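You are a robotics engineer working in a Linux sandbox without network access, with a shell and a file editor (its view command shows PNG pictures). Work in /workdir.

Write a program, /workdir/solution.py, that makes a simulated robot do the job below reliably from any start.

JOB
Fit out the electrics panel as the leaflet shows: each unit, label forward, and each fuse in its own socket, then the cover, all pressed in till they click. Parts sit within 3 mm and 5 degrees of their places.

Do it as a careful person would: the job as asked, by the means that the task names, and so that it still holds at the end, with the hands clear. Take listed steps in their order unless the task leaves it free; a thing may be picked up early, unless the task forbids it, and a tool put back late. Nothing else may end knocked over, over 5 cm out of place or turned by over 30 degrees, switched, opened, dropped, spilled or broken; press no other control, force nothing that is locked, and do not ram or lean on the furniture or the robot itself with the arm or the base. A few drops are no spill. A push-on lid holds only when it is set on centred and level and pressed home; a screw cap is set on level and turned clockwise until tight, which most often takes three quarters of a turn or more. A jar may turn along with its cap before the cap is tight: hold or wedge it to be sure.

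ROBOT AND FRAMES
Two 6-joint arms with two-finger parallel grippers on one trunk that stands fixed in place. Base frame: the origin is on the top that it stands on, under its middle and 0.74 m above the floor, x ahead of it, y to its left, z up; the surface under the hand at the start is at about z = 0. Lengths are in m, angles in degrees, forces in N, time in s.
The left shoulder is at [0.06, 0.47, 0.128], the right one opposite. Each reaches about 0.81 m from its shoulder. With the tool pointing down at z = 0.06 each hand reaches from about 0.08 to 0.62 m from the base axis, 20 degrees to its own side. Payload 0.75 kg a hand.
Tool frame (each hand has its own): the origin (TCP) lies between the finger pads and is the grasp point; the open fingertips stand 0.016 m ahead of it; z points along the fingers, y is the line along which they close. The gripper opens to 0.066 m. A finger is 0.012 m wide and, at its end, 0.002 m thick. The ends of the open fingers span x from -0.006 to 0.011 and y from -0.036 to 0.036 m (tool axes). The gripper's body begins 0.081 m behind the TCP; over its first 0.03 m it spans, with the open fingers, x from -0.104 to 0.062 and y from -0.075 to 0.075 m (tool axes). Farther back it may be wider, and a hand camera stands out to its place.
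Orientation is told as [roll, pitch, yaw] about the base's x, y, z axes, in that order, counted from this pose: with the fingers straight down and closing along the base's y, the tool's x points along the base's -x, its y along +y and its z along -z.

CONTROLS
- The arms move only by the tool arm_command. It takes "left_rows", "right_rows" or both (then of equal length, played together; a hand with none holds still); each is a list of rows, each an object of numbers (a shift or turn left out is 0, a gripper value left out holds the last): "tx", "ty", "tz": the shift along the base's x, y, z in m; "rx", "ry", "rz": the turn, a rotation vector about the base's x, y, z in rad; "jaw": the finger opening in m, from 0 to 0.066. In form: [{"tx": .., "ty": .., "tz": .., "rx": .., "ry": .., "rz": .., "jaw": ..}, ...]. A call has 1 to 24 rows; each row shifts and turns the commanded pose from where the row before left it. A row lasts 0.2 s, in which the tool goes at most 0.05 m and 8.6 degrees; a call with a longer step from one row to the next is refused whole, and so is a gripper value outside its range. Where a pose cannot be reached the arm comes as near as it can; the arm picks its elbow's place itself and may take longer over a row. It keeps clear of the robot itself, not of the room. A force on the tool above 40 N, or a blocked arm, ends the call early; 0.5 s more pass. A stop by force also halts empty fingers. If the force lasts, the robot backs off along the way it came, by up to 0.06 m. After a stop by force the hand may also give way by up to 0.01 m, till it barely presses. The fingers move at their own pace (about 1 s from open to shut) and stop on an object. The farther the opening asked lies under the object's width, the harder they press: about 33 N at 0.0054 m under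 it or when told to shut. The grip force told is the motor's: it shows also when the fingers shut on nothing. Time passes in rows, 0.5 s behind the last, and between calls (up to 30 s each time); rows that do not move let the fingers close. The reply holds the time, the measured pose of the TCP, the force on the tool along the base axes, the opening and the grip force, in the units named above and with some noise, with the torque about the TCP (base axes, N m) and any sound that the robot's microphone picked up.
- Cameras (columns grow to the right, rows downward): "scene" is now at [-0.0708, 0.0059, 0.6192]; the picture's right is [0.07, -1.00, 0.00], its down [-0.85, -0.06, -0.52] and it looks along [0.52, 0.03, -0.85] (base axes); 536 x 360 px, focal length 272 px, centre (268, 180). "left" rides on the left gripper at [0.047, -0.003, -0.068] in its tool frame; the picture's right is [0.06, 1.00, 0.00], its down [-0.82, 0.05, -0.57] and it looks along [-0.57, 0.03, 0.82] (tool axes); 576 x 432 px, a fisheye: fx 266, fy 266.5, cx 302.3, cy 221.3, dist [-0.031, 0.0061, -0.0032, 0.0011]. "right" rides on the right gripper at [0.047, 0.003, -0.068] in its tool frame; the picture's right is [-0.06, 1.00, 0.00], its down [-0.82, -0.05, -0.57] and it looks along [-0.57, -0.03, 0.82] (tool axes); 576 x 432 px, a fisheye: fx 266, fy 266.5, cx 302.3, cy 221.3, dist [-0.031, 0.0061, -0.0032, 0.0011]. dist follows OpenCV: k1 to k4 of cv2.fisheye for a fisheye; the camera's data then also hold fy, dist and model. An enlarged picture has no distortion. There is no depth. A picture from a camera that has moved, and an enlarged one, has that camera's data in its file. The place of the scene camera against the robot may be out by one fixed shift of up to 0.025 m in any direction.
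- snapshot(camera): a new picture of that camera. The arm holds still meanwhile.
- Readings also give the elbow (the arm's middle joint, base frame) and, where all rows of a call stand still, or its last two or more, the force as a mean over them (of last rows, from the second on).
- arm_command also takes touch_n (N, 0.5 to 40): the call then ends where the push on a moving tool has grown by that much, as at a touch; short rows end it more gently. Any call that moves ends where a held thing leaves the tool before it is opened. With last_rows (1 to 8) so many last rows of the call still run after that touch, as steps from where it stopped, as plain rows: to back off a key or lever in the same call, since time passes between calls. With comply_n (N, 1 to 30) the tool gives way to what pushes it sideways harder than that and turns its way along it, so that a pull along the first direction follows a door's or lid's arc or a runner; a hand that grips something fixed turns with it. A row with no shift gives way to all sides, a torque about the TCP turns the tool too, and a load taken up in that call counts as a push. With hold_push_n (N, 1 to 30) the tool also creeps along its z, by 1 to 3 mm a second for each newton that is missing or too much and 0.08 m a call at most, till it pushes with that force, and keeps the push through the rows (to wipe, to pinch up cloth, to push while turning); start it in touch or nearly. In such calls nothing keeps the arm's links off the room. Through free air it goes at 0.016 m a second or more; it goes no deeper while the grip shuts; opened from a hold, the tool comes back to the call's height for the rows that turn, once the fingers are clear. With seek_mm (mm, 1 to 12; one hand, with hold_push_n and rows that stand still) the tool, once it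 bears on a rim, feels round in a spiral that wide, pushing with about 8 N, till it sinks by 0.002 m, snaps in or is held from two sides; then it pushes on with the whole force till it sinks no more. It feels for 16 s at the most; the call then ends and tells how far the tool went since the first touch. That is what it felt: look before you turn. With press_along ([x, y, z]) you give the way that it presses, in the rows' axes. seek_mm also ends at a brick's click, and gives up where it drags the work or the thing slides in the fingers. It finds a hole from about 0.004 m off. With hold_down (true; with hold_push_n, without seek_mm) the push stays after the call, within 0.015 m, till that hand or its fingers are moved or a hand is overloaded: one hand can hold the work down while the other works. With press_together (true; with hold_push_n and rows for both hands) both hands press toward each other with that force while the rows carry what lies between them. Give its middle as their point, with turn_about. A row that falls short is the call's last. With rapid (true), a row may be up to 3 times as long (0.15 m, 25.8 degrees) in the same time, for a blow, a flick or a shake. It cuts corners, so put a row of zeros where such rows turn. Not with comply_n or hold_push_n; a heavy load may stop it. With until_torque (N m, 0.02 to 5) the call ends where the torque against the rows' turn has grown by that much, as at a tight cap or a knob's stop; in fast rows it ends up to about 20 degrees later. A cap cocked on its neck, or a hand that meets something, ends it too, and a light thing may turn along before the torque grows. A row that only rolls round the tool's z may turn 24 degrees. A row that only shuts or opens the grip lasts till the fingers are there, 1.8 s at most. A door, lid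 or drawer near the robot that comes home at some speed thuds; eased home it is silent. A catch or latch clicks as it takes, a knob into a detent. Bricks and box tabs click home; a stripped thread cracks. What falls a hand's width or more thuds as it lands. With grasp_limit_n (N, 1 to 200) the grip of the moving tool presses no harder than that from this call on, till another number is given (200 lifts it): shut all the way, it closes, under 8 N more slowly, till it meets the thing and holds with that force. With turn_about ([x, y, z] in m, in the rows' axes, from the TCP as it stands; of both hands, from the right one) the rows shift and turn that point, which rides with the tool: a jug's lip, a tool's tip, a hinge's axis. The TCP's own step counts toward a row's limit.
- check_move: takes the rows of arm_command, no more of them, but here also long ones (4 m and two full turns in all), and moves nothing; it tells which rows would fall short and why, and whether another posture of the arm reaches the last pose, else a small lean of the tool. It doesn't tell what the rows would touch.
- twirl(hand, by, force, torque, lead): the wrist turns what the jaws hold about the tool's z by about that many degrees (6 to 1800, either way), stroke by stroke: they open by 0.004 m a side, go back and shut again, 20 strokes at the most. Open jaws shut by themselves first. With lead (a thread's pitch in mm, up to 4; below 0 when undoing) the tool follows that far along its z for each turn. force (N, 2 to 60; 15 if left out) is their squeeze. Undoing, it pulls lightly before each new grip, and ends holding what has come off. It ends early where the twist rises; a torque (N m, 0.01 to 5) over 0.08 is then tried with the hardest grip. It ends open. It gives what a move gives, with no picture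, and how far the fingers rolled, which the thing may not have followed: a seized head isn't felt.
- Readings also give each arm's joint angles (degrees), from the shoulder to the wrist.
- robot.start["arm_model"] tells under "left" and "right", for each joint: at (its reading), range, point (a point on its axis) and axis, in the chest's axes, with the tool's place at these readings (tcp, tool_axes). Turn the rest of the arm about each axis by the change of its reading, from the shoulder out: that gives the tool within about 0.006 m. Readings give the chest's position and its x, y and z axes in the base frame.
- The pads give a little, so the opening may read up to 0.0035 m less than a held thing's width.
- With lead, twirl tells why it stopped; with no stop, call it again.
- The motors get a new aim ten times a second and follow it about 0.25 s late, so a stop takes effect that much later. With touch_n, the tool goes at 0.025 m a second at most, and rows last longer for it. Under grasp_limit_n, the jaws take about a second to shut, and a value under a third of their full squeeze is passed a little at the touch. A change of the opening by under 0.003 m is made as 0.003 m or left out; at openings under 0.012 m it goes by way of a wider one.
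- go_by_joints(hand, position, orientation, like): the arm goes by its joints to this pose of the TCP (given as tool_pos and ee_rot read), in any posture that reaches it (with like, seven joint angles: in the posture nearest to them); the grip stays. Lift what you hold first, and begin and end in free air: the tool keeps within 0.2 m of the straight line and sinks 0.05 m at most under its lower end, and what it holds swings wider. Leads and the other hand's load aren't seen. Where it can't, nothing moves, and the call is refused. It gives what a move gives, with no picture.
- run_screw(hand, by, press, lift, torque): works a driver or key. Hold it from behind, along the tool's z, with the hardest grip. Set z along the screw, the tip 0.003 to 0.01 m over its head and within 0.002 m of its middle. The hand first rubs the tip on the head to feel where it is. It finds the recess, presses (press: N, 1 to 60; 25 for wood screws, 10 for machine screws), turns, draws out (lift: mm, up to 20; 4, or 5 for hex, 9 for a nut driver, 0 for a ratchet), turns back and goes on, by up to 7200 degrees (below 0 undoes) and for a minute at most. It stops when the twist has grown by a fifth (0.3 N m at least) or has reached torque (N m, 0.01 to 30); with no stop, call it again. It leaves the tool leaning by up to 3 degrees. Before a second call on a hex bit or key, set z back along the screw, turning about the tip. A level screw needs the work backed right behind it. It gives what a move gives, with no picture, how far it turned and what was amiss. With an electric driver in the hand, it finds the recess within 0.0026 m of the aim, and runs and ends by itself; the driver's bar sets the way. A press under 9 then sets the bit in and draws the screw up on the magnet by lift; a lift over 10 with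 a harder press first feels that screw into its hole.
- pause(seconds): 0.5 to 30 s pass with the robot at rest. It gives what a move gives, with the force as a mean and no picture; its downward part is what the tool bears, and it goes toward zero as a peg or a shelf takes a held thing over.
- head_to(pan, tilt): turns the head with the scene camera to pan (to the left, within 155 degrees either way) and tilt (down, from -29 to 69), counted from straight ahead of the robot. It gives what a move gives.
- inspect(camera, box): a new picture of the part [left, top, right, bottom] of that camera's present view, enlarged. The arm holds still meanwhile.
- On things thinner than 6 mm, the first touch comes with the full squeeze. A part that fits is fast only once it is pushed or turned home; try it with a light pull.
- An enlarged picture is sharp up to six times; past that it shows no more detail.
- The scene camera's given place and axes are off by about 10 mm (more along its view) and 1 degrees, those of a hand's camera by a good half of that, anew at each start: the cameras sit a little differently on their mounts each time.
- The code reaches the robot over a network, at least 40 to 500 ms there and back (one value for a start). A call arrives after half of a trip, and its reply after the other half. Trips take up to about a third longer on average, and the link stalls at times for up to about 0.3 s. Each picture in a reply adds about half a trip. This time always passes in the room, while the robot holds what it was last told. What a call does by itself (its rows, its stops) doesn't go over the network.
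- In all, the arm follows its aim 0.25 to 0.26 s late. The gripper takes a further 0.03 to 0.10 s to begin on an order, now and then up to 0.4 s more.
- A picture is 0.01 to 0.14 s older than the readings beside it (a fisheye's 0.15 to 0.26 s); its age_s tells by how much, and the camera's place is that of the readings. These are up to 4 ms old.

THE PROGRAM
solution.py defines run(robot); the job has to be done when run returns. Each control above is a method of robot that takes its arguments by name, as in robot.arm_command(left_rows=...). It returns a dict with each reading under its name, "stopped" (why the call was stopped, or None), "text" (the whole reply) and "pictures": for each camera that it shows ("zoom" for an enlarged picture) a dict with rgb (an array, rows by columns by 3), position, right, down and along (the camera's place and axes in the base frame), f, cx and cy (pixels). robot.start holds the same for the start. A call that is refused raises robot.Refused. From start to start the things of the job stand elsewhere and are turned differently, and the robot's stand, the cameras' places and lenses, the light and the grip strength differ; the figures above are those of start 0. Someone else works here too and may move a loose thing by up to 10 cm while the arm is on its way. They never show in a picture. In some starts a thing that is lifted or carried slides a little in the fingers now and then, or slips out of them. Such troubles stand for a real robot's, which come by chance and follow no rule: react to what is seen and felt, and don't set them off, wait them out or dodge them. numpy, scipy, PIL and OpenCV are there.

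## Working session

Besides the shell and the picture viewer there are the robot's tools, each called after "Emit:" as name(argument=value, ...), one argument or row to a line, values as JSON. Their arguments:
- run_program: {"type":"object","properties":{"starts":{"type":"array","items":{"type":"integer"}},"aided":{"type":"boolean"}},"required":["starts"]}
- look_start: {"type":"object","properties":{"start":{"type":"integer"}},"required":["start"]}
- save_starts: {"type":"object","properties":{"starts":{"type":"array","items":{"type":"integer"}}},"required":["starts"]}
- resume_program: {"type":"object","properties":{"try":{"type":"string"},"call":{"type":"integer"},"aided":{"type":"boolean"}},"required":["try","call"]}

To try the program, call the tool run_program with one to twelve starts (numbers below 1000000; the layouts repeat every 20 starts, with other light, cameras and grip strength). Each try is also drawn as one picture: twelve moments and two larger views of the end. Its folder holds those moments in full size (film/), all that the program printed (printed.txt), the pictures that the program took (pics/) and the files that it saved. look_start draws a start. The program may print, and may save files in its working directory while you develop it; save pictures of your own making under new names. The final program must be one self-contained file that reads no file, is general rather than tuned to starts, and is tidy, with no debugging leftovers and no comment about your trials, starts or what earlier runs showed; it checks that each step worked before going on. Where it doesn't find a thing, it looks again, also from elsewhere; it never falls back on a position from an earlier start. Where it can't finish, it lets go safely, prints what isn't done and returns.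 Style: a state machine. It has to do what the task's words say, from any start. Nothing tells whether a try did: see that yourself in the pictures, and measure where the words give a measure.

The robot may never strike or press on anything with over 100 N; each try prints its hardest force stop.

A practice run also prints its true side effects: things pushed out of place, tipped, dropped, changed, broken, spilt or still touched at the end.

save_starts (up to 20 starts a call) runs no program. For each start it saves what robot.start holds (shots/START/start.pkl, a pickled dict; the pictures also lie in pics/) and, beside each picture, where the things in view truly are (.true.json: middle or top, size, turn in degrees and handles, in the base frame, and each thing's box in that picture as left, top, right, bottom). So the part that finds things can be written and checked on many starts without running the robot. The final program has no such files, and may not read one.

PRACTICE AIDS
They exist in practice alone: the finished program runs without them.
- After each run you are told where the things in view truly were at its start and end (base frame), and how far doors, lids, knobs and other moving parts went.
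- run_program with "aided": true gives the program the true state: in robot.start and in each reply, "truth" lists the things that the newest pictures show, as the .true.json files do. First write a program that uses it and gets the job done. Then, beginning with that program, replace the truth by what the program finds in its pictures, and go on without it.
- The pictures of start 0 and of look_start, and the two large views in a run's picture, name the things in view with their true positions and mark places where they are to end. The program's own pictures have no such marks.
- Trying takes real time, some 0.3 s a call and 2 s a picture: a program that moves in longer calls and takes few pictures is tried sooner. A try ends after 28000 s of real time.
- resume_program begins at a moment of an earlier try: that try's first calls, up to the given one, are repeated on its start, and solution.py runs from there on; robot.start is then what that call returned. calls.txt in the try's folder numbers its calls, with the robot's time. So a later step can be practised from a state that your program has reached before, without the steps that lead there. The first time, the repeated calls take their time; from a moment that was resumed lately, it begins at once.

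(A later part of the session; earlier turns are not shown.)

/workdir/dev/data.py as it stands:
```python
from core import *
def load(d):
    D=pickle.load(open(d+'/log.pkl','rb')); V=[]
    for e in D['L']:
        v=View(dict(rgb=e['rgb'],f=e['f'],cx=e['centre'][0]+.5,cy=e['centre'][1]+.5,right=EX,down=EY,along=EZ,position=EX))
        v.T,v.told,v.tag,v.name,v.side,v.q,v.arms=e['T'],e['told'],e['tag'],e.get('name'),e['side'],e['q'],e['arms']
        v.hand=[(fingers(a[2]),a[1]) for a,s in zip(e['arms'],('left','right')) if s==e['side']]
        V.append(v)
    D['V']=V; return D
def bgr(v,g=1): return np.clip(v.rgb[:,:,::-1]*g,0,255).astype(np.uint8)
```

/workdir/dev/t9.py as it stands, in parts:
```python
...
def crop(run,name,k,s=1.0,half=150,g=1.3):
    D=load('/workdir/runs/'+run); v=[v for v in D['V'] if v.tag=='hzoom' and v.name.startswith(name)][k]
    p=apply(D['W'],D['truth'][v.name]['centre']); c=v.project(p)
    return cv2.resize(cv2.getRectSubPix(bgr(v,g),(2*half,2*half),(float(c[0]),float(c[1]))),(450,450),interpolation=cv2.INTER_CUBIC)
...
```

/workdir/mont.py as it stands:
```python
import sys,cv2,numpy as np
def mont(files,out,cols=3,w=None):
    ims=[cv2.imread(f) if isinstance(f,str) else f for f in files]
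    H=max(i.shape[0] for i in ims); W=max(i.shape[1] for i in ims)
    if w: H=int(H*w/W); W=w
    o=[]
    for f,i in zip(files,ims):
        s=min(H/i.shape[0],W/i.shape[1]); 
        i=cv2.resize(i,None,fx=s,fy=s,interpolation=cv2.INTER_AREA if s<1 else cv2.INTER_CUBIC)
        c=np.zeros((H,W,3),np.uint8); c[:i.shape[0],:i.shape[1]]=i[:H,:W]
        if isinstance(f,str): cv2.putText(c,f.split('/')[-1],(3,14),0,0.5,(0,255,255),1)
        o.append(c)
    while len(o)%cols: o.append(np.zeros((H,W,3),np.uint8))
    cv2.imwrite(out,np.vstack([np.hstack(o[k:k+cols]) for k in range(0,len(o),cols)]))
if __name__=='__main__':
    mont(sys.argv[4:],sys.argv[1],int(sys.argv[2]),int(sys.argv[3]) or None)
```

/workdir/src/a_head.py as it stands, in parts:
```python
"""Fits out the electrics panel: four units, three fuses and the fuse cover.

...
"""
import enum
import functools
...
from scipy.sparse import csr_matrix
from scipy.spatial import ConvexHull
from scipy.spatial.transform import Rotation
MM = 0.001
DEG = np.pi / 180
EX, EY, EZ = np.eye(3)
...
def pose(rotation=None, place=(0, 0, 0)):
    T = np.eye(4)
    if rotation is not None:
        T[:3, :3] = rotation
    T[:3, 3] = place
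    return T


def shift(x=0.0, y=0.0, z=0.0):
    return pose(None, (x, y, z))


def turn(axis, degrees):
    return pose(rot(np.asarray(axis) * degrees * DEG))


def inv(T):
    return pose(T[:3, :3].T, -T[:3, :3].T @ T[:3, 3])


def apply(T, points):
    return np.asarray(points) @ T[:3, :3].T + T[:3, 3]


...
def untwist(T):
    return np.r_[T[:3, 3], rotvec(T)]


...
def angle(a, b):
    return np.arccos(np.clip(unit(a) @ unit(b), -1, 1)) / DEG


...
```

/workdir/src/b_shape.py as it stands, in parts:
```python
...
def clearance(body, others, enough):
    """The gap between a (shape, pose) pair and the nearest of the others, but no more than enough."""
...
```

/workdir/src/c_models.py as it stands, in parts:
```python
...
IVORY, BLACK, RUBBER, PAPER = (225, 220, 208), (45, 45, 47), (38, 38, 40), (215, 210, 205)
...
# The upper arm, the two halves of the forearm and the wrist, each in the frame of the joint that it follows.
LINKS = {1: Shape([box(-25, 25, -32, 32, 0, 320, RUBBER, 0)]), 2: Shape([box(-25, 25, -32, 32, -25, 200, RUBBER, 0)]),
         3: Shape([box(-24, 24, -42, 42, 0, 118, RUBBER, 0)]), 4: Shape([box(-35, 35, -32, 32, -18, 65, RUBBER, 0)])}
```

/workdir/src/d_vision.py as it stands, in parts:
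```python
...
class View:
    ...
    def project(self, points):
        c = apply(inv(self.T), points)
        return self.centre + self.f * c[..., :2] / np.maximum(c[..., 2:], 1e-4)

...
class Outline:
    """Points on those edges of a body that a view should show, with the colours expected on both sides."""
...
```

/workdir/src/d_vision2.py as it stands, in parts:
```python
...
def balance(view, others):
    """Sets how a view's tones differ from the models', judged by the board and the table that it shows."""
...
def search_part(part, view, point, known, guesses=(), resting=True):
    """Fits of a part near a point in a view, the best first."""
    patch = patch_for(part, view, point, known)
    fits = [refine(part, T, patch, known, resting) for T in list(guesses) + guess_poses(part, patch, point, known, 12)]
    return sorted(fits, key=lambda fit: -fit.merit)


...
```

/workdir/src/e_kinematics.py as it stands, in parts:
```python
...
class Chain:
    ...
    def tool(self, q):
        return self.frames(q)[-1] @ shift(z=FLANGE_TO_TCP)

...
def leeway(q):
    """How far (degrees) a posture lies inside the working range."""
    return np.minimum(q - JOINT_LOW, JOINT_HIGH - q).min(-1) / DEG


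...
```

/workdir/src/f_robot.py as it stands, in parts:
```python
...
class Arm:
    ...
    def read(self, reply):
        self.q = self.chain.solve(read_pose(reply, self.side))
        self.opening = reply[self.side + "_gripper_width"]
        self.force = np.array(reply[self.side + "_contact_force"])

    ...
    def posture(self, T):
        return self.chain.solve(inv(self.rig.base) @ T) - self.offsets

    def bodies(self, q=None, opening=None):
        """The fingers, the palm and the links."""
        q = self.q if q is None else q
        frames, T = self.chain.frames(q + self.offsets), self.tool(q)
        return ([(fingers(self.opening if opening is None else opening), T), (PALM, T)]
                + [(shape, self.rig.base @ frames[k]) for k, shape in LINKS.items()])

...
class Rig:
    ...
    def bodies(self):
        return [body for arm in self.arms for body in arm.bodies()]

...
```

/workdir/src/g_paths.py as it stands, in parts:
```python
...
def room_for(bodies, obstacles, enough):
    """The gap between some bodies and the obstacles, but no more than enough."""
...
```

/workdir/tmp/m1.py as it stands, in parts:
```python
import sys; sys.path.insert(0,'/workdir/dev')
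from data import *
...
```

```bash
cd /workdir; cat > src/h_holds.py <<'E'


# ---------------------------------------------------------------- choosing how to hold a part

CONTACT = np.array([3.5, 0, 12]) * MM
STANDOFF, HOVER = 0.055, 0.03
Hold = collections.namedtuple("Hold", "arm grip width")


def wide_enough(width):
    """The opening with which the fingers go round a part."""
    return min(width + 0.014, OPEN)


def just_free(width):
    """The opening with which the fingers leave a fitted part."""
    return max(width + 0.007, 0.013)


@functools.cache
def grips_of(part):
    """All grips on a part: the tool's poses in its frame, the widths between the fingers and how poor each is."""
    half = np.r_[part.half_size, np.ptp(part.heights) / 2]
    centre, folds = EZ * part.heights.mean(), len(part.twins)
    slack = (half - np.minimum(0.0065, 0.75 * half)) * (half > 0.003) * (1, folds < 8, 1)
    steps = [np.linspace(-s, s, 2 * int(np.ceil(s / 0.011)) + 1) for s in slack]
    axes = [k for k in range(3 if part.clear else 2 if folds == 2 else 1) if half[k] < 0.03]
    grips = []
    for twin, k, sign, a in itertools.product(part.twins[:folds // 2], axes, (1, -1), np.arange(24) * 15 * DEG):
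        i, j = (k + 1) % 3, (k + 2) % 3
        across, u, v = np.eye(3)[[k, i, j]]
        along = np.cos(a) * u + np.sin(a) * v
        R = np.c_[np.cross(sign * across, along), sign * across, along]
        for du, dv in itertools.product(steps[i], steps[j]):
            G = twin @ pose(R, centre + du * u + dv * v - R @ CONTACT)
            depth = CONTACT[2] - apply(inv(G), part.shape.corners)[:, 2].min()
            ahead = (du * u + dv * v) @ along
            poor = (du ** 2 + dv ** 2) / 0.02 ** 2 + max(ahead, 0) / 0.02 + 1.5 * (k == 2 or min(half[i], half[j]) < 0.003)
            if depth < 0.06:
                grips.append((G, 2 * half[k], poor))
    return [np.array(column) for column in zip(*grips)]


def hand_balls(grips, widths):
    """Balls that stand in for the hand at each of these grips: their centres and radii."""
    finger = [(2, side * 0.7 * r, z, r, side) for side in (1, -1) for z, r in ((13, 5), (4, 7), (-9, 11), (-28, 17), (-56, 25))]
    palm = [(0, 45, -97, 35, 0), (0, -45, -97, 35, 0), (0, 0, -125, 48, 0), (43, 0, -76, 30, 0), (-86, 0, -117, 40, 0)]
    balls = np.array(finger + palm)
    centres = balls[:, :3] * MM + (widths[:, None] / 2 + 0.003)[..., None] * balls[:, 4:] * EY
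    return centres @ grips[:, :3, :3].transpose(0, 2, 1) + grips[:, None, :3, 3], balls[:, 3] * MM


def handover_costs(grips, widths, sides, givers, takers):
    """For each giver and taker among the holds, how awkward it is to have both hands on the part."""
    (a, radii), (b, _) = (hand_balls(grips[some], widths[some]) for some in (givers, takers))
    room = np.full((len(givers), len(takers)), np.inf)
    for i, j in itertools.product(range(len(radii)), repeat=2):
        room = np.minimum(room, cdist(a[:, i], b[:, j]) - radii[i] - radii[j])
    apart = np.arccos(np.clip(grips[givers, :3, 2] @ grips[takers, :3, 2].T, -1, 1)) / DEG
    costs = 2 + (np.maximum(0.007 - room, 0) / 0.005) ** 2 + ((apart - 100) / 50) ** 2
    return np.where((room > -0.002) & (sides[givers, None] != sides[takers]), costs, np.inf)


def reach_costs(arm, poses, comfort):
    """How near an arm comes to the ends of its range on the way through these tool poses."""
    least = np.min([leeway(arm.posture(T)) for T in poses], 0)
    return np.where(least > 1, (1.5 * np.maximum(1 - least / comfort, 0)) ** 2, np.inf)


def lean_costs(T, usual, most):
    lean = np.arccos(np.clip(-T[:, 2, 2], -1, 1)) / DEG
    return np.where(lean < most, (lean / usual) ** 2, np.inf)


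def crowding(arm, T, opening, obstacles):
    """The cost of how near a hand comes to the obstacles at a pose and on its way there."""
    room = 0.007
    for back in (0, 0.025):
        hand, *rest = arm.bodies(arm.posture(T @ shift(z=-back)), opening)
        room = clearance(hand, obstacles, room)
        if room < 0.001:
            return np.inf
    room = room_for(rest + arm.bodies(arm.posture(T), opening)[1:], obstacles, room + 0.008) - 0.008
    return ((0.007 - room) / 0.003) ** 2 if room > 0.001 else np.inf


@functools.cache
def air():
    """Poses of all turns at some places in the free air in front of the panel."""
    places = itertools.product((-0.15, -0.11), (-0.07, 0, 0.07), (0.13, 0.18, 0.24))
    return np.array([pose(R, place) for place in places for R in Rotation.random(1500, 0).as_matrix()])


def pose_in_air(part, holds, obstacles, costs=0.0):
    """A pose of a part in free air that suits all these holds at once, or None."""
    poses = air() @ shift(*-part.middle)
    costs = costs + poses[:, 2, 3] / 0.15
    for arm, grip, _ in holds:
        T = poses @ grip
        costs = costs + reach_costs(arm, [T, T @ shift(z=-STANDOFF)][:len(holds)], 25) + np.abs(arm.posture(T) - arm.q).mean(1)
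        costs[T[:, 2, 3] - 0.13 * T[:, 2, 2] < 0.1] = np.inf
    for k in np.argsort(costs)[:min(50, np.isfinite(costs).sum())]:
        arms = [arm.bodies(arm.posture(poses[k] @ grip), wide_enough(width)) for arm, grip, width in holds]
        if all(room_for(bodies, obstacles, 0.025) >= 0.025 for bodies in arms) and (
                len(arms) == 1 or all(room_for(a[1:], b, 0.008) >= 0.008 for a, b in (arms, arms[::-1]))):
            return poses[k]
    return None


def plan_holds(rig, part, place, present, obstacles, failed):
    """The best series of holds that takes a part to its seat, from a place or from a present hold, with its cost."""
    grips, widths, poor = (np.concatenate([column, column]) for column in grips_of(part))
    sides = np.repeat([0, 1], len(grips) // 2)
    for arm, grip, _ in failed:
        same = (sides == rig.arms.index(arm)) & ((grips[:, :3, :3] * grip[:3, :3]).sum((1, 2)) > 2.7)
        poor = poor + 1.5 * same
    if present:
        grips, widths, poor = np.r_[grips, [present.grip]], np.r_[widths, present.width], np.r_[poor, 0]
        sides = np.r_[sides, rig.arms.index(present.arm)]
    first, last = np.full((2, len(grips)), np.inf)
    for side, arm in enumerate(rig.arms):
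        mine = sides == side
        T = part.seat @ grips[mine]
        last[mine] = lean_costs(T, 25, 50) + reach_costs(arm, [T, shift(z=part.travel + HOVER) @ T], 15)
        if not present:
            T = place @ grips[mine]
            first[mine] = lean_costs(T, 40, 65) + reach_costs(arm, [T, T @ shift(z=-STANDOFF), shift(z=0.04) @ T], 10)
    if present:
        first[-1] = 0
    starts, ends = (np.argsort(cost + poor)[:min(900, np.isfinite(cost).sum())] for cost in (first, last))
    middles = np.argsort(poor, kind="stable")[:900]
    if not len(starts) or not len(ends):
        return np.inf, []
    one, to_middle, from_middle = (handover_costs(grips, widths, sides, *pair)
                                   for pair in ((starts, ends), (starts, middles), (middles, ends)))
    tried = set()

    def hold(n):
        return Hold(rig.arms[sides[n]], grips[n], widths[n])

    def similar(nodes, n):
        return (sides[nodes] == sides[n]) & ((grips[nodes, :3, :3] * grips[n, :3, :3]).sum((1, 2)) > 2.99)

    def fresh(*check):
        return check not in tried and not tried.add(check)

    for _ in range(1500):
        begin, end = (first + poor)[starts], (last + poor)[ends]
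        direct, single = first + last + poor, begin[:, None] + one + end
        i, j = np.unravel_index(single.argmin(), single.shape)
        options = [(direct.min(), [direct.argmin()], []), (single[i, j], [starts[i], ends[j]], [(one, starts, ends)])]
        if min(direct.min(), single[i, j]) > 5:
            into, out = begin[:, None] + to_middle, from_middle + end
            double = into.min(0) + poor[middles] + out.min(1)
            m = double.argmin()
            options.append((double[m], [starts[into[:, m].argmin()], middles[m], ends[out[m].argmin()]],
                            [(to_middle, starts, middles), (from_middle, middles, ends)]))
        cost, nodes, links = min(options, key=lambda option: option[0])
        a, z = nodes[0], nodes[-1]
        if not np.isfinite(cost):
            break
        if not present and fresh("pick", a):
            first[a] += crowding(hold(a).arm, place @ grips[a], wide_enough(widths[a]), obstacles)
        elif fresh("fit", z):
            last[z] += crowding(hold(z).arm, part.seat @ grips[z], just_free(widths[z]), obstacles)
        else:
            for (costs, givers, takers), m, n in zip(links, nodes, nodes[1:]):
                if fresh("meet", m, n) and pose_in_air(part, [hold(m), hold(n)], obstacles) is None:
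                    costs[np.ix_(similar(givers, m), similar(takers, n))] = np.inf
                    break
            else:
                note("plan", part.name, cost, len(tried), first[a], last[z], poor[nodes], [(hold(n).arm.side, grips[n][:3, 2], grips[n][:3, 1], apply(grips[n], CONTACT) / MM) for n in nodes])
                return cost, [hold(n) for n in nodes]
    return np.inf, []
E
sed -i 's/^import enum$/import collections\nimport enum/; s/^from scipy.spatial import ConvexHull$/from scipy.spatial import ConvexHull\nfrom scipy.spatial.distance import cdist/' src/a_head.py
cat > dev/core.py <<'E'
import glob as _g, pickle, sys, os, time
for _f in sorted(_g.glob('/workdir/src/*.py')):
    exec(compile(open(_f).read(),_f,'exec'))
np.set_printoptions(precision=2,suppress=True,linewidth=250)
sys.path.insert(0,'/workdir')
from mont import mont
def draw(view,bodies,others=(),scale=1.0,spacing=3,crop=None,see=False,gain=1.0):
    im=np.clip(view.rgb[:,:,::-1]*gain,0,255).astype(np.uint8)
    im=cv2.resize(im,None,fx=scale,fy=scale,interpolation=cv2.INTER_CUBIC)
    for k,(s,T) in enumerate(bodies):
        o=Outline(view,s,T,[b for j,b in enumerate(bodies) if j!=k]+list(others),spacing,see and k==0)
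        for p in o.pixels:
            cv2.circle(im,tuple(int(x) for x in np.round(((p+0.5)*scale-0.5)*16)),10,[(0,255,0),(255,0,255),(0,255,255),(255,255,0),(0,0,255)][k%5],-1,cv2.LINE_AA,4)
    if crop is not None:
        c=view.project(crop[0])*scale; h=crop[1]
        im=cv2.getRectSubPix(im,(2*h,2*h),(float(round(c[0]))+.5,float(round(c[1]))+.5))
    return im
def tw(T):
    x=untwist(T); return np.r_[x[:3]/MM,x[3:]/DEG]
DEV=dict(n=0,t=0,truth={},x=None,log='log.txt',out=None,pics=True)
def _fmt(x):
    if isinstance(x,(float,np.floating)): return '%.2f'%x
    if isinstance(x,np.ndarray): return '['+' '.join('%.2f'%v if abs(v)<10 else '%.0f'%v for v in x.ravel())+']'
    if isinstance(x,(list,tuple)): return '('+' '.join(_fmt(v) for v in x)+')'
    return str(x)
def note(*a):
    print('%3d'%DEV['n'],*[_fmt(x) for x in a],file=DEV['out'] or open(DEV['log'],'a'))
def note_reply(name,args,reply):
    DEV['n']+=1; DEV['t']=reply.get('time_s',DEV['t'])
    for t in reply.get('truth',()) or ():
        DEV['truth'][t['name']]=dict(t,n=DEV['n'])
        if t['name']=='electrics panel' and DEV['x'] is None: DEV['x']=min((0.2445,0.2945,0.3445),key=lambda x:abs(x-t['centre'][0]))
    odd=[l for l in reply.get('text','').split('\n') if l and not l.startswith(('left_','right_','time_s','chest','head pan','truth'))]
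    if odd and name!='inspect': note('   TEXT',' | '.join(odd)[:300])
def note_truth(part,T,tag=''):
    t=DEV['truth'].get(part.name)
    if t and DEV['x'] and t['n']>=DEV['n']-1:
        c=np.array(t['centre'])-(DEV['x'],0,0)
        note('   truth',tag,part.name,'est-true',(apply(T,part.middle)-c)/MM,'tilt %.1f/%d'%(angle(T[:3,2],EZ),t['tilt']),'yaw %.1f/%d'%(np.degrees(np.arctan2(T[1,0],T[0,0])),t['yaw']),'true-seat',(c-apply(part.seat,part.middle))/MM)
def note_view(tag,view,bodies,others=(),see=False):
    if not DEV['pics']: return
    os.makedirs('dbg',exist_ok=True)
    im=draw(view,bodies,others,see=see,gain=1.25,spacing=7); cv2.putText(im,'%d %s'%(DEV['n'],tag),(3,18),0,.7,(0,255,255),2)
    cv2.imwrite('dbg/%03d_%s.jpg'%(DEV['n'],tag.replace(' ','_')),im)
    pickle.dump(dict(rgb=view.rgb.astype(np.uint8),f=view.f,centre=view.centre,T=view.T,cast=view.cast,poses=[T for _,T in bodies],arm=(view.arm.tool(),view.arm.opening,view.arm.mount) if hasattr(view,'arm') else None,truth=DEV['truth'],x=DEV['x']),open('dbg/%03d_%s.pkl'%(DEV['n'],tag.replace(' ','_')),'wb'))
E
cat > dev/t16.py <<'E'
# planner on the true layouts
from data import *
import glob
from multiprocessing import Pool
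class R: start=pickle.load(open('/workdir/shots/0/start.pkl','rb'))
def one(r):
    import io; DEV['out']=io.StringIO()
    D=load(r); rig=Rig(R); rig.base=D['W']
    for a in rig.arms: a.q=a.rest
    lf=D['truth'].get('electrics leaflet',dict(centre=(0.27-D['W'][0,3],0,0)))['centre']
    room=FIXTURES+[(LEAFLET,shift(lf[0]+D['W'][0,3]-0.09,lf[1]))]+[(s,rig.base) for s in TRUNK]
    places={}
    for part in PARTS:
        v=[v for v in D['V'] if v.tag=='szoom' and v.name==part.name][0]; balance(v,room[2:])
        T=search_part(part,v,apply(D['W'],D['truth'][part.name]['centre']),room)[0].T
        if part.clear and T[2,2]<-0.5: T=T@shift(*part.middle)@turn(EY,180)@shift(*-part.middle)
        places[part]=T
    out=[]
    for part in PARTS:
        t=time.time(); T=places.pop(part); obs=room+[(p.shape,P) for p,P in places.items()]
        c,h=min([plan_holds(rig,part,T@tw_,None,obs,[]) for tw_ in ([HERE] if part.keyed else part.twins)],key=lambda x:x[0])
        out.append('%.1f %s %.0fs'%(c,''.join(x.arm.side[0] for x in h),time.time()-t)); places[part]=part.seat
    print(r[-3:],' | '.join(out),flush=True)
    return DEV['out'].getvalue()
runs=[r for r in sorted(glob.glob('/workdir/runs/01[23]_*')) if os.path.exists(r+'/log.pkl')][:int(sys.argv[1])]
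cv2.setNumThreads(1)
with Pool(2) as P: open('/workdir/tmp/o.txt','w').write('\n'.join(P.map(one,runs,1)))
E
cd dev; export OMP_NUM_THREADS=1 OPENBLAS_NUM_THREADS=1; time python t16.py 6; head -14 ../tmp/o.txt
```

```text
102 inf  32s | inf  151s | inf  27s | inf  43s | 7.5 r 82s | inf  3s | 4.5 r 4s | inf  21s
103 inf  35s | inf  2s | inf  0s | inf  0s | 6.6 r 69s | inf  3s | 4.2 r 3s | inf  17s
Still running in the background as job /tmp/bash_jobs.1000/8cd032341272 (pid 3556).
```

```bash
kill -- -$(cat /tmp/bash_jobs.1000/8cd032341272/pid); cd /workdir/dev; cat > t17.py <<'E'
from data import *
class R: start=pickle.load(open('/workdir/shots/0/start.pkl','rb'))
DEV['out']=sys.stdout
rig=Rig(R); rig.base=shift(-0.2945)
for a in rig.arms: a.q=a.rest
room=FIXTURES+[(LEAFLET,shift(0.18))]+[(s,rig.base) for s in TRUNK]
obs=list(room)
for part in PARTS:
    G,W,P=grips_of(part); print(part.name,len(G),P.min(),P.max())
    for arm in rig.arms:
        T=part.seat@G; c=lean_costs(T,25,50)+reach_costs(arm,[T,shift(z=0.04)@T],15)+P
        o=np.argsort(c)[:60]; t=time.time()
        cr=np.array([crowding(arm,T[k],just_free(W[k]),obs) for k in o]); t=time.time()-t
        print('  ',arm.side,np.isfinite(c).sum(),c[o[:3]],cr[:10],np.isfinite(cr).sum(),(cr+c[o]).min(),t/60)
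        k=o[0]; print([round(clearance(b,obs,0.05)*1000,1) for b in arm.bodies(arm.posture(T[k]),just_free(W[k]))])
    obs.append((part.shape,part.seat))
E
export OMP_NUM_THREADS=1 OPENBLAS_NUM_THREADS=1; time python t17.py
```

```text
ignition unit 1900 0.0 2.995205023215202
   left 442 [0. 0. 0.] [inf inf inf inf inf inf inf inf inf inf] 4 3.739768247532099 0.004143484433492025
[18.0, 50.0, 5.8, 50.0, 50.0, 50.0]
   right 206 [0.36 0.37 0.51] [inf inf inf inf inf inf inf inf inf inf] 0 inf 0.004103223482767741
[14.8, 50.0, 1.4, 50.0, 50.0, 50.0]
voltage regulator 1920 0.0 2.081554832720495
   left 311 [0.03 0.08 0.09] [inf inf inf inf inf inf inf inf inf inf] 0 inf 0.004417896270751953
[16.0, 50.0, 0.9, 50.0, 50.0, 50.0]
   right 360 [0. 0. 0.] [inf inf inf inf inf inf inf inf inf inf] 0 inf 0.004331942399342855
[7.6, 46.0, 2.6, 50.0, 50.0, 50.0]
starter relay 864 0.0 0.8115800858899107
   left 89 [0.39 0.5  0.53] [inf inf inf inf inf inf inf inf inf inf] 0 inf 0.0036679824193318685
[7.7, 32.8, 0.3, 50.0, 50.0, 50.0]
   right 221 [0. 0. 0.] [inf inf inf inf inf inf inf inf inf inf] 8 3.0056486091228964 0.0046160260836283365
[4.0, 44.0, 6.8, 50.0, 50.0, 50.0]
flasher relay 864 0.0 0.7006250000000002
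   left 211 [0. 0. 0.] [inf inf inf inf inf inf inf inf inf inf] 15 1.4129040835642532 0.004796071847279867
[8.6, 42.0, 8.2, 50.0, 50.0, 50.0]
   right 93 [0.36 0.36 0.36] [inf inf inf inf inf inf inf inf inf inf] 0 inf 0.0038623491923014323
[-0.7, 36.0, 1.3, 50.0, 50.0, 50.0]
red fuse 576 0.0 1.5878515625
   left 126 [0.   0.   0.01] [inf inf inf inf inf inf inf inf inf inf] 0 inf 0.003690803050994873
[2.5, 31.5, 2.8, 50.0, 50.0, 50.0]
   right 145 [0.   0.   0.01] [inf inf inf inf inf inf inf inf inf inf] 0 inf 0.00363462766011556
[2.5, 31.5, 4.3, 50.0, 50.0, 50.0]
blue fuse 576 0.0 1.5878515625
   left 100 [0.   0.   0.01] [inf inf inf inf inf inf inf inf inf inf] 0 inf 0.003507387638092041
[2.5, 50.0, 0.6, 50.0, 50.0, 50.0]
   right 156 [0.   0.   0.01] [inf inf inf inf inf inf inf inf inf inf] 0 inf 0.003793330987294515
[2.5, 35.5, 6.0, 50.0, 50.0, 50.0]
yellow fuse 576 0.0 1.5878515625
   left 72 [0.36 0.37 0.38] [inf inf inf inf inf inf inf inf inf inf] 0 inf 0.003211796283721924
[1.4, 38.5, 0.2, 50.0, 50.0, 50.0]
   right 162 [0.   0.   0.01] [inf inf inf inf inf inf inf inf inf inf] 9 4.146293820103493 0.0039312521616617834
[2.5, 50.0, 7.5, 50.0, 50.0, 50.0]
fuse cover 2168 0.0 5.938837194329072
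   left 203 [0.   0.11 0.17] [inf inf inf inf inf inf inf inf inf inf] 0 inf 0.0017870585123697916
[0.3, 30.0, 0.4, 50.0, 50.0, 50.0]
   right 283 [0.   0.01 0.08] [inf inf inf inf inf inf inf inf inf inf] 6 3.359020255121685 0.0027050495147705076
[0.3, 34.0, 5.7, 50.0, 50.0, 50.0]
real	0m4.782s
user	0m4.569s
sys	0m0.101s
```

```bash
cd /workdir; python - <<'E'
p='src/c_models.py'; s=open(p).read()
s=s.replace('box(-25, 25, -32, 32, 0, 320, RUBBER, 0)','box(-25, 25, -32, 32, 130, 320, RUBBER, 0)')
open(p,'w').write(s)
p='src/h_holds.py'; s=open(p).read()
s=s.replace('''    room = 0.007
''','''    room = 0.006
''').replace('return ((0.007 - room) / 0.003) ** 2 if','return ((0.006 - room) / 0.0035) ** 2 if')
s=s.replace('[:min(900, np','[:min(600, np').replace('[:900]','[:600]').replace('single[i, j]) > 5:','single[i, j]) > 8:')
s=s.replace('''wide_enough(widths[a]), obstacles)
''','''wide_enough(widths[a]), obstacles) - 0.3
''').replace('''just_free(widths[z]), obstacles)
''','''just_free(widths[z]), obstacles) - 0.3
''')
open(p,'w').write(s)
E
cd dev; export OMP_NUM_THREADS=1 OPENBLAS_NUM_THREADS=1; python t17.py | grep -v '^\['; time timeout 500 python t16.py 6; head -14 ../tmp/o.txt
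```

```text
ignition unit 1900 0.0 2.995205023215202
   left 442 [0. 0. 0.] [0. 0. 0. 0. 0. 0. 0. 0. 0. 0.] 60 0.0 0.003925422827402751
   right 206 [0.36 0.37 0.51] [0. 0. 0. 0. 0. 0. 0. 0. 0. 0.] 60 0.3599999999999985 0.0038353125254313152
voltage regulator 1920 0.0 2.081554832720495
   left 311 [0.03 0.08 0.09] [0. 0. 0. 0. 0. 0. 0. 0. 0. 0.] 60 0.03397969972506135 0.004539883136749268
   right 360 [0. 0. 0.] [0. 0. 0. 0. 0. 0. 0. 0. 0. 0.] 60 0.0 0.004407934347788493
starter relay 864 0.0 0.8115800858899107
   left 89 [0.39 0.5  0.53] [0.   0.   0.   0.   0.   0.   0.   0.19 0.23 0.23] 41 0.38961599823167425 0.004689617951711019
   right 221 [0. 0. 0.] [0.33 0.33 0.   0.   0.   0.33 0.33 0.   0.   0.  ] 60 0.0 0.004669765631357829
flasher relay 864 0.0 0.7006250000000002
   left 211 [0. 0. 0.] [0.   0.14 0.   0.   0.   0.   0.   0.   0.   0.19] 58 0.0 0.004777483145395915
   right 93 [0.36 0.36 0.36] [ inf 0.   0.9  0.   0.   0.   0.   0.22 0.   0.  ] 45 0.3599999999999985 0.004033283392588297
red fuse 576 0.0 1.5878515625
   left 126 [0.   0.   0.01] [0.97 0.97 0.27 0.27 0.97 0.97 0.97 0.97 0.27 0.27] 38 0.2784893495695941 0.0036612431208292644
   right 145 [0.   0.   0.01] [0.97 0.97 0.27 0.27 0.97 0.97 0.97 0.97 0.27 0.27] 38 0.2784893495695941 0.003638458251953125
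blue fuse 576 0.0 1.5878515625
   left 100 [0.   0.   0.01] [0.97 0.97 0.27 0.27 0.97 0.97 0.97 0.97 0.27 0.27] 34 0.2784893495695941 0.00355452299118042
   right 156 [0.   0.   0.01] [0.97 0.97 0.27 0.27 0.97 0.97 0.97 0.97 0.27 0.27] 38 0.2784893495695941 0.003959941864013672
yellow fuse 576 0.0 1.5878515625
   left 72 [0.36 0.37 0.38] [1.7  0.74 1.7  0.8  1.7  1.7  0.73 0.8  0.74  inf] 28 1.1078265482032652 0.003290824095408122
   right 162 [0.   0.   0.01] [0.97 0.97 0.27 0.27 0.97 0.97 0.97 0.97 0.27 0.27] 38 0.2784893495695941 0.00400627851486206
fuse cover 2168 0.0 5.938837194329072
   left 203 [0.   0.11 0.17] [ inf 0.93  inf  inf 0.93 0.93  inf  inf  inf  inf] 8 1.0411169457072182 0.0018830657005310058
   right 283 [0.   0.01 0.08] [ inf  inf 0.93 0.93  inf  inf  inf  inf 0.93 0.93] 19 0.8920250525066908 0.0027391552925109864
102 1.4 rl 1s | 1.9 lr 1s | 1.8 lr 0s | 2.1 rl 0s | -0.3 r 1s | -0.3 l 1s | -0.3 r 1s | 0.7 l 2s
101 1.4 rl 1s | 2.3 lr 1s | 1.5 lr 1s | 1.7 rl 1s | -0.3 r 1s | -0.3 l 1s | -0.3 r 1s | 0.4 l 1s
103 1.4 rl 1s | 1.4 lr 1s | 1.9 lr 0s | inf  0s | -0.3 r 1s | -0.3 l 1s | -0.3 r 1s | 0.4 l 2s
105 1.4 rl 1s | 2.9 lr 2s | 1.5 lr 0s | 1.6 rl 0s | -0.3 r 1s | -0.3 l 1s | -0.3 r 1s | 0.9 r 3s
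106 2.3 rl 1s | 2.1 lr 1s | 1.8 lr 0s | 2.0 rl 0s | -0.3 r 1s | 0.7 l 1s | -0.3 r 1s | 1.0 l 1s
107 2.4 rl 1s | 4.1 rl 1s | 1.8 lr 0s | 1.5 rl 0s | -0.2 r 1s | -0.3 l 1s | -0.3 r 1s | 0.4 l 1s
  0 plan ignition unit 1.44 3 -0.30 -0.30 [0.00 0.00] ((right [-1.00 0.00 -0.00] [0.00 -1.00 0.00] [0.00 0.00 34]) (left [0.00 -0.00 -1.00] [1.00 0.00 0.00] [0.00 0.00 34]))
  0 plan voltage regulator 2.34 43 0.44 -0.30 [0.19 0.00] ((left [-0.97 0.00 0.26] [0.00 -1.00 0.00] [5.50 0.00 39]) (right [0.00 -0.00 -1.00] [-1.00 0.00 0.00] [0.00 0.00 32]))
  0 plan starter relay 1.47 3 -0.30 -0.30 [0.00 0.00] ((left [-1.00 0.00 0.00] [-0.00 -1.00 0.00] [0.00 0.00 26]) (right [0.00 -0.00 -1.00] [-1.00 0.00 0.00] [0.00 0.00 26]))
  0 plan flasher relay 1.69 3 -0.05 -0.30 [0.00 0.00] ((right [-0.50 0.87 0.00] [-0.87 -0.50 0.00] [0.00 0.00 28]) (left [0.00 0.00 -1.00] [-0.50 0.87 0.00] [0.00 0.00 28]))
  0 plan red fuse -0.32 6 -0.30 -0.03 [0.01] ((right [0.00 0.00 -1.00] [0.00 1.00 0.00] [0.00 0.00 15]))
  0 plan red fuse -0.32 6 -0.30 -0.03 [0.01] ((right [0.00 0.00 -1.00] [0.00 1.00 0.00] [0.00 0.00 15]))
  0 plan blue fuse -0.32 6 -0.30 -0.03 [0.01] ((left [0.00 0.00 -1.00] [0.00 1.00 0.00] [0.00 0.00 15]))
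  0 plan blue fuse -0.32 6 -0.30 -0.03 [0.01] ((left [0.00 0.00 -1.00] [0.00 1.00 0.00] [0.00 0.00 15]))
  0 plan yellow fuse -0.29 4 -0.27 -0.03 [0.01] ((right [0.00 0.00 -1.00] [0.00 1.00 0.00] [0.00 0.00 15]))
  0 plan yellow fuse -0.28 4 -0.26 -0.03 [0.01] ((right [0.00 0.00 -1.00] [0.00 1.00 0.00] [0.00 0.00 15]))
  0 plan fuse cover 0.44 30 -0.27 0.63 [0.08] ((left [0.00 -0.00 -1.00] [1.00 0.00 0.00] [0.00 0.00 18]))
  0 plan fuse cover 0.84 24 -0.27 1.03 [0.08] ((right [0.00 -0.00 -1.00] [1.00 0.00 0.00] [0.00 0.00 18]))

  0 plan ignition unit 1.44 3 -0.30 -0.30 [0.00 0.00] ((right [-1.00 0.00 -0.00] [0.00 -1.00 0.00] [0.00 0.00 34]) (left [0.00 -0.00 -1.00] [-1.00 0.00 0.00] [0.00 0.00 34]))
real	0m55.434s
user	1m45.870s
sys	0m2.300s
```

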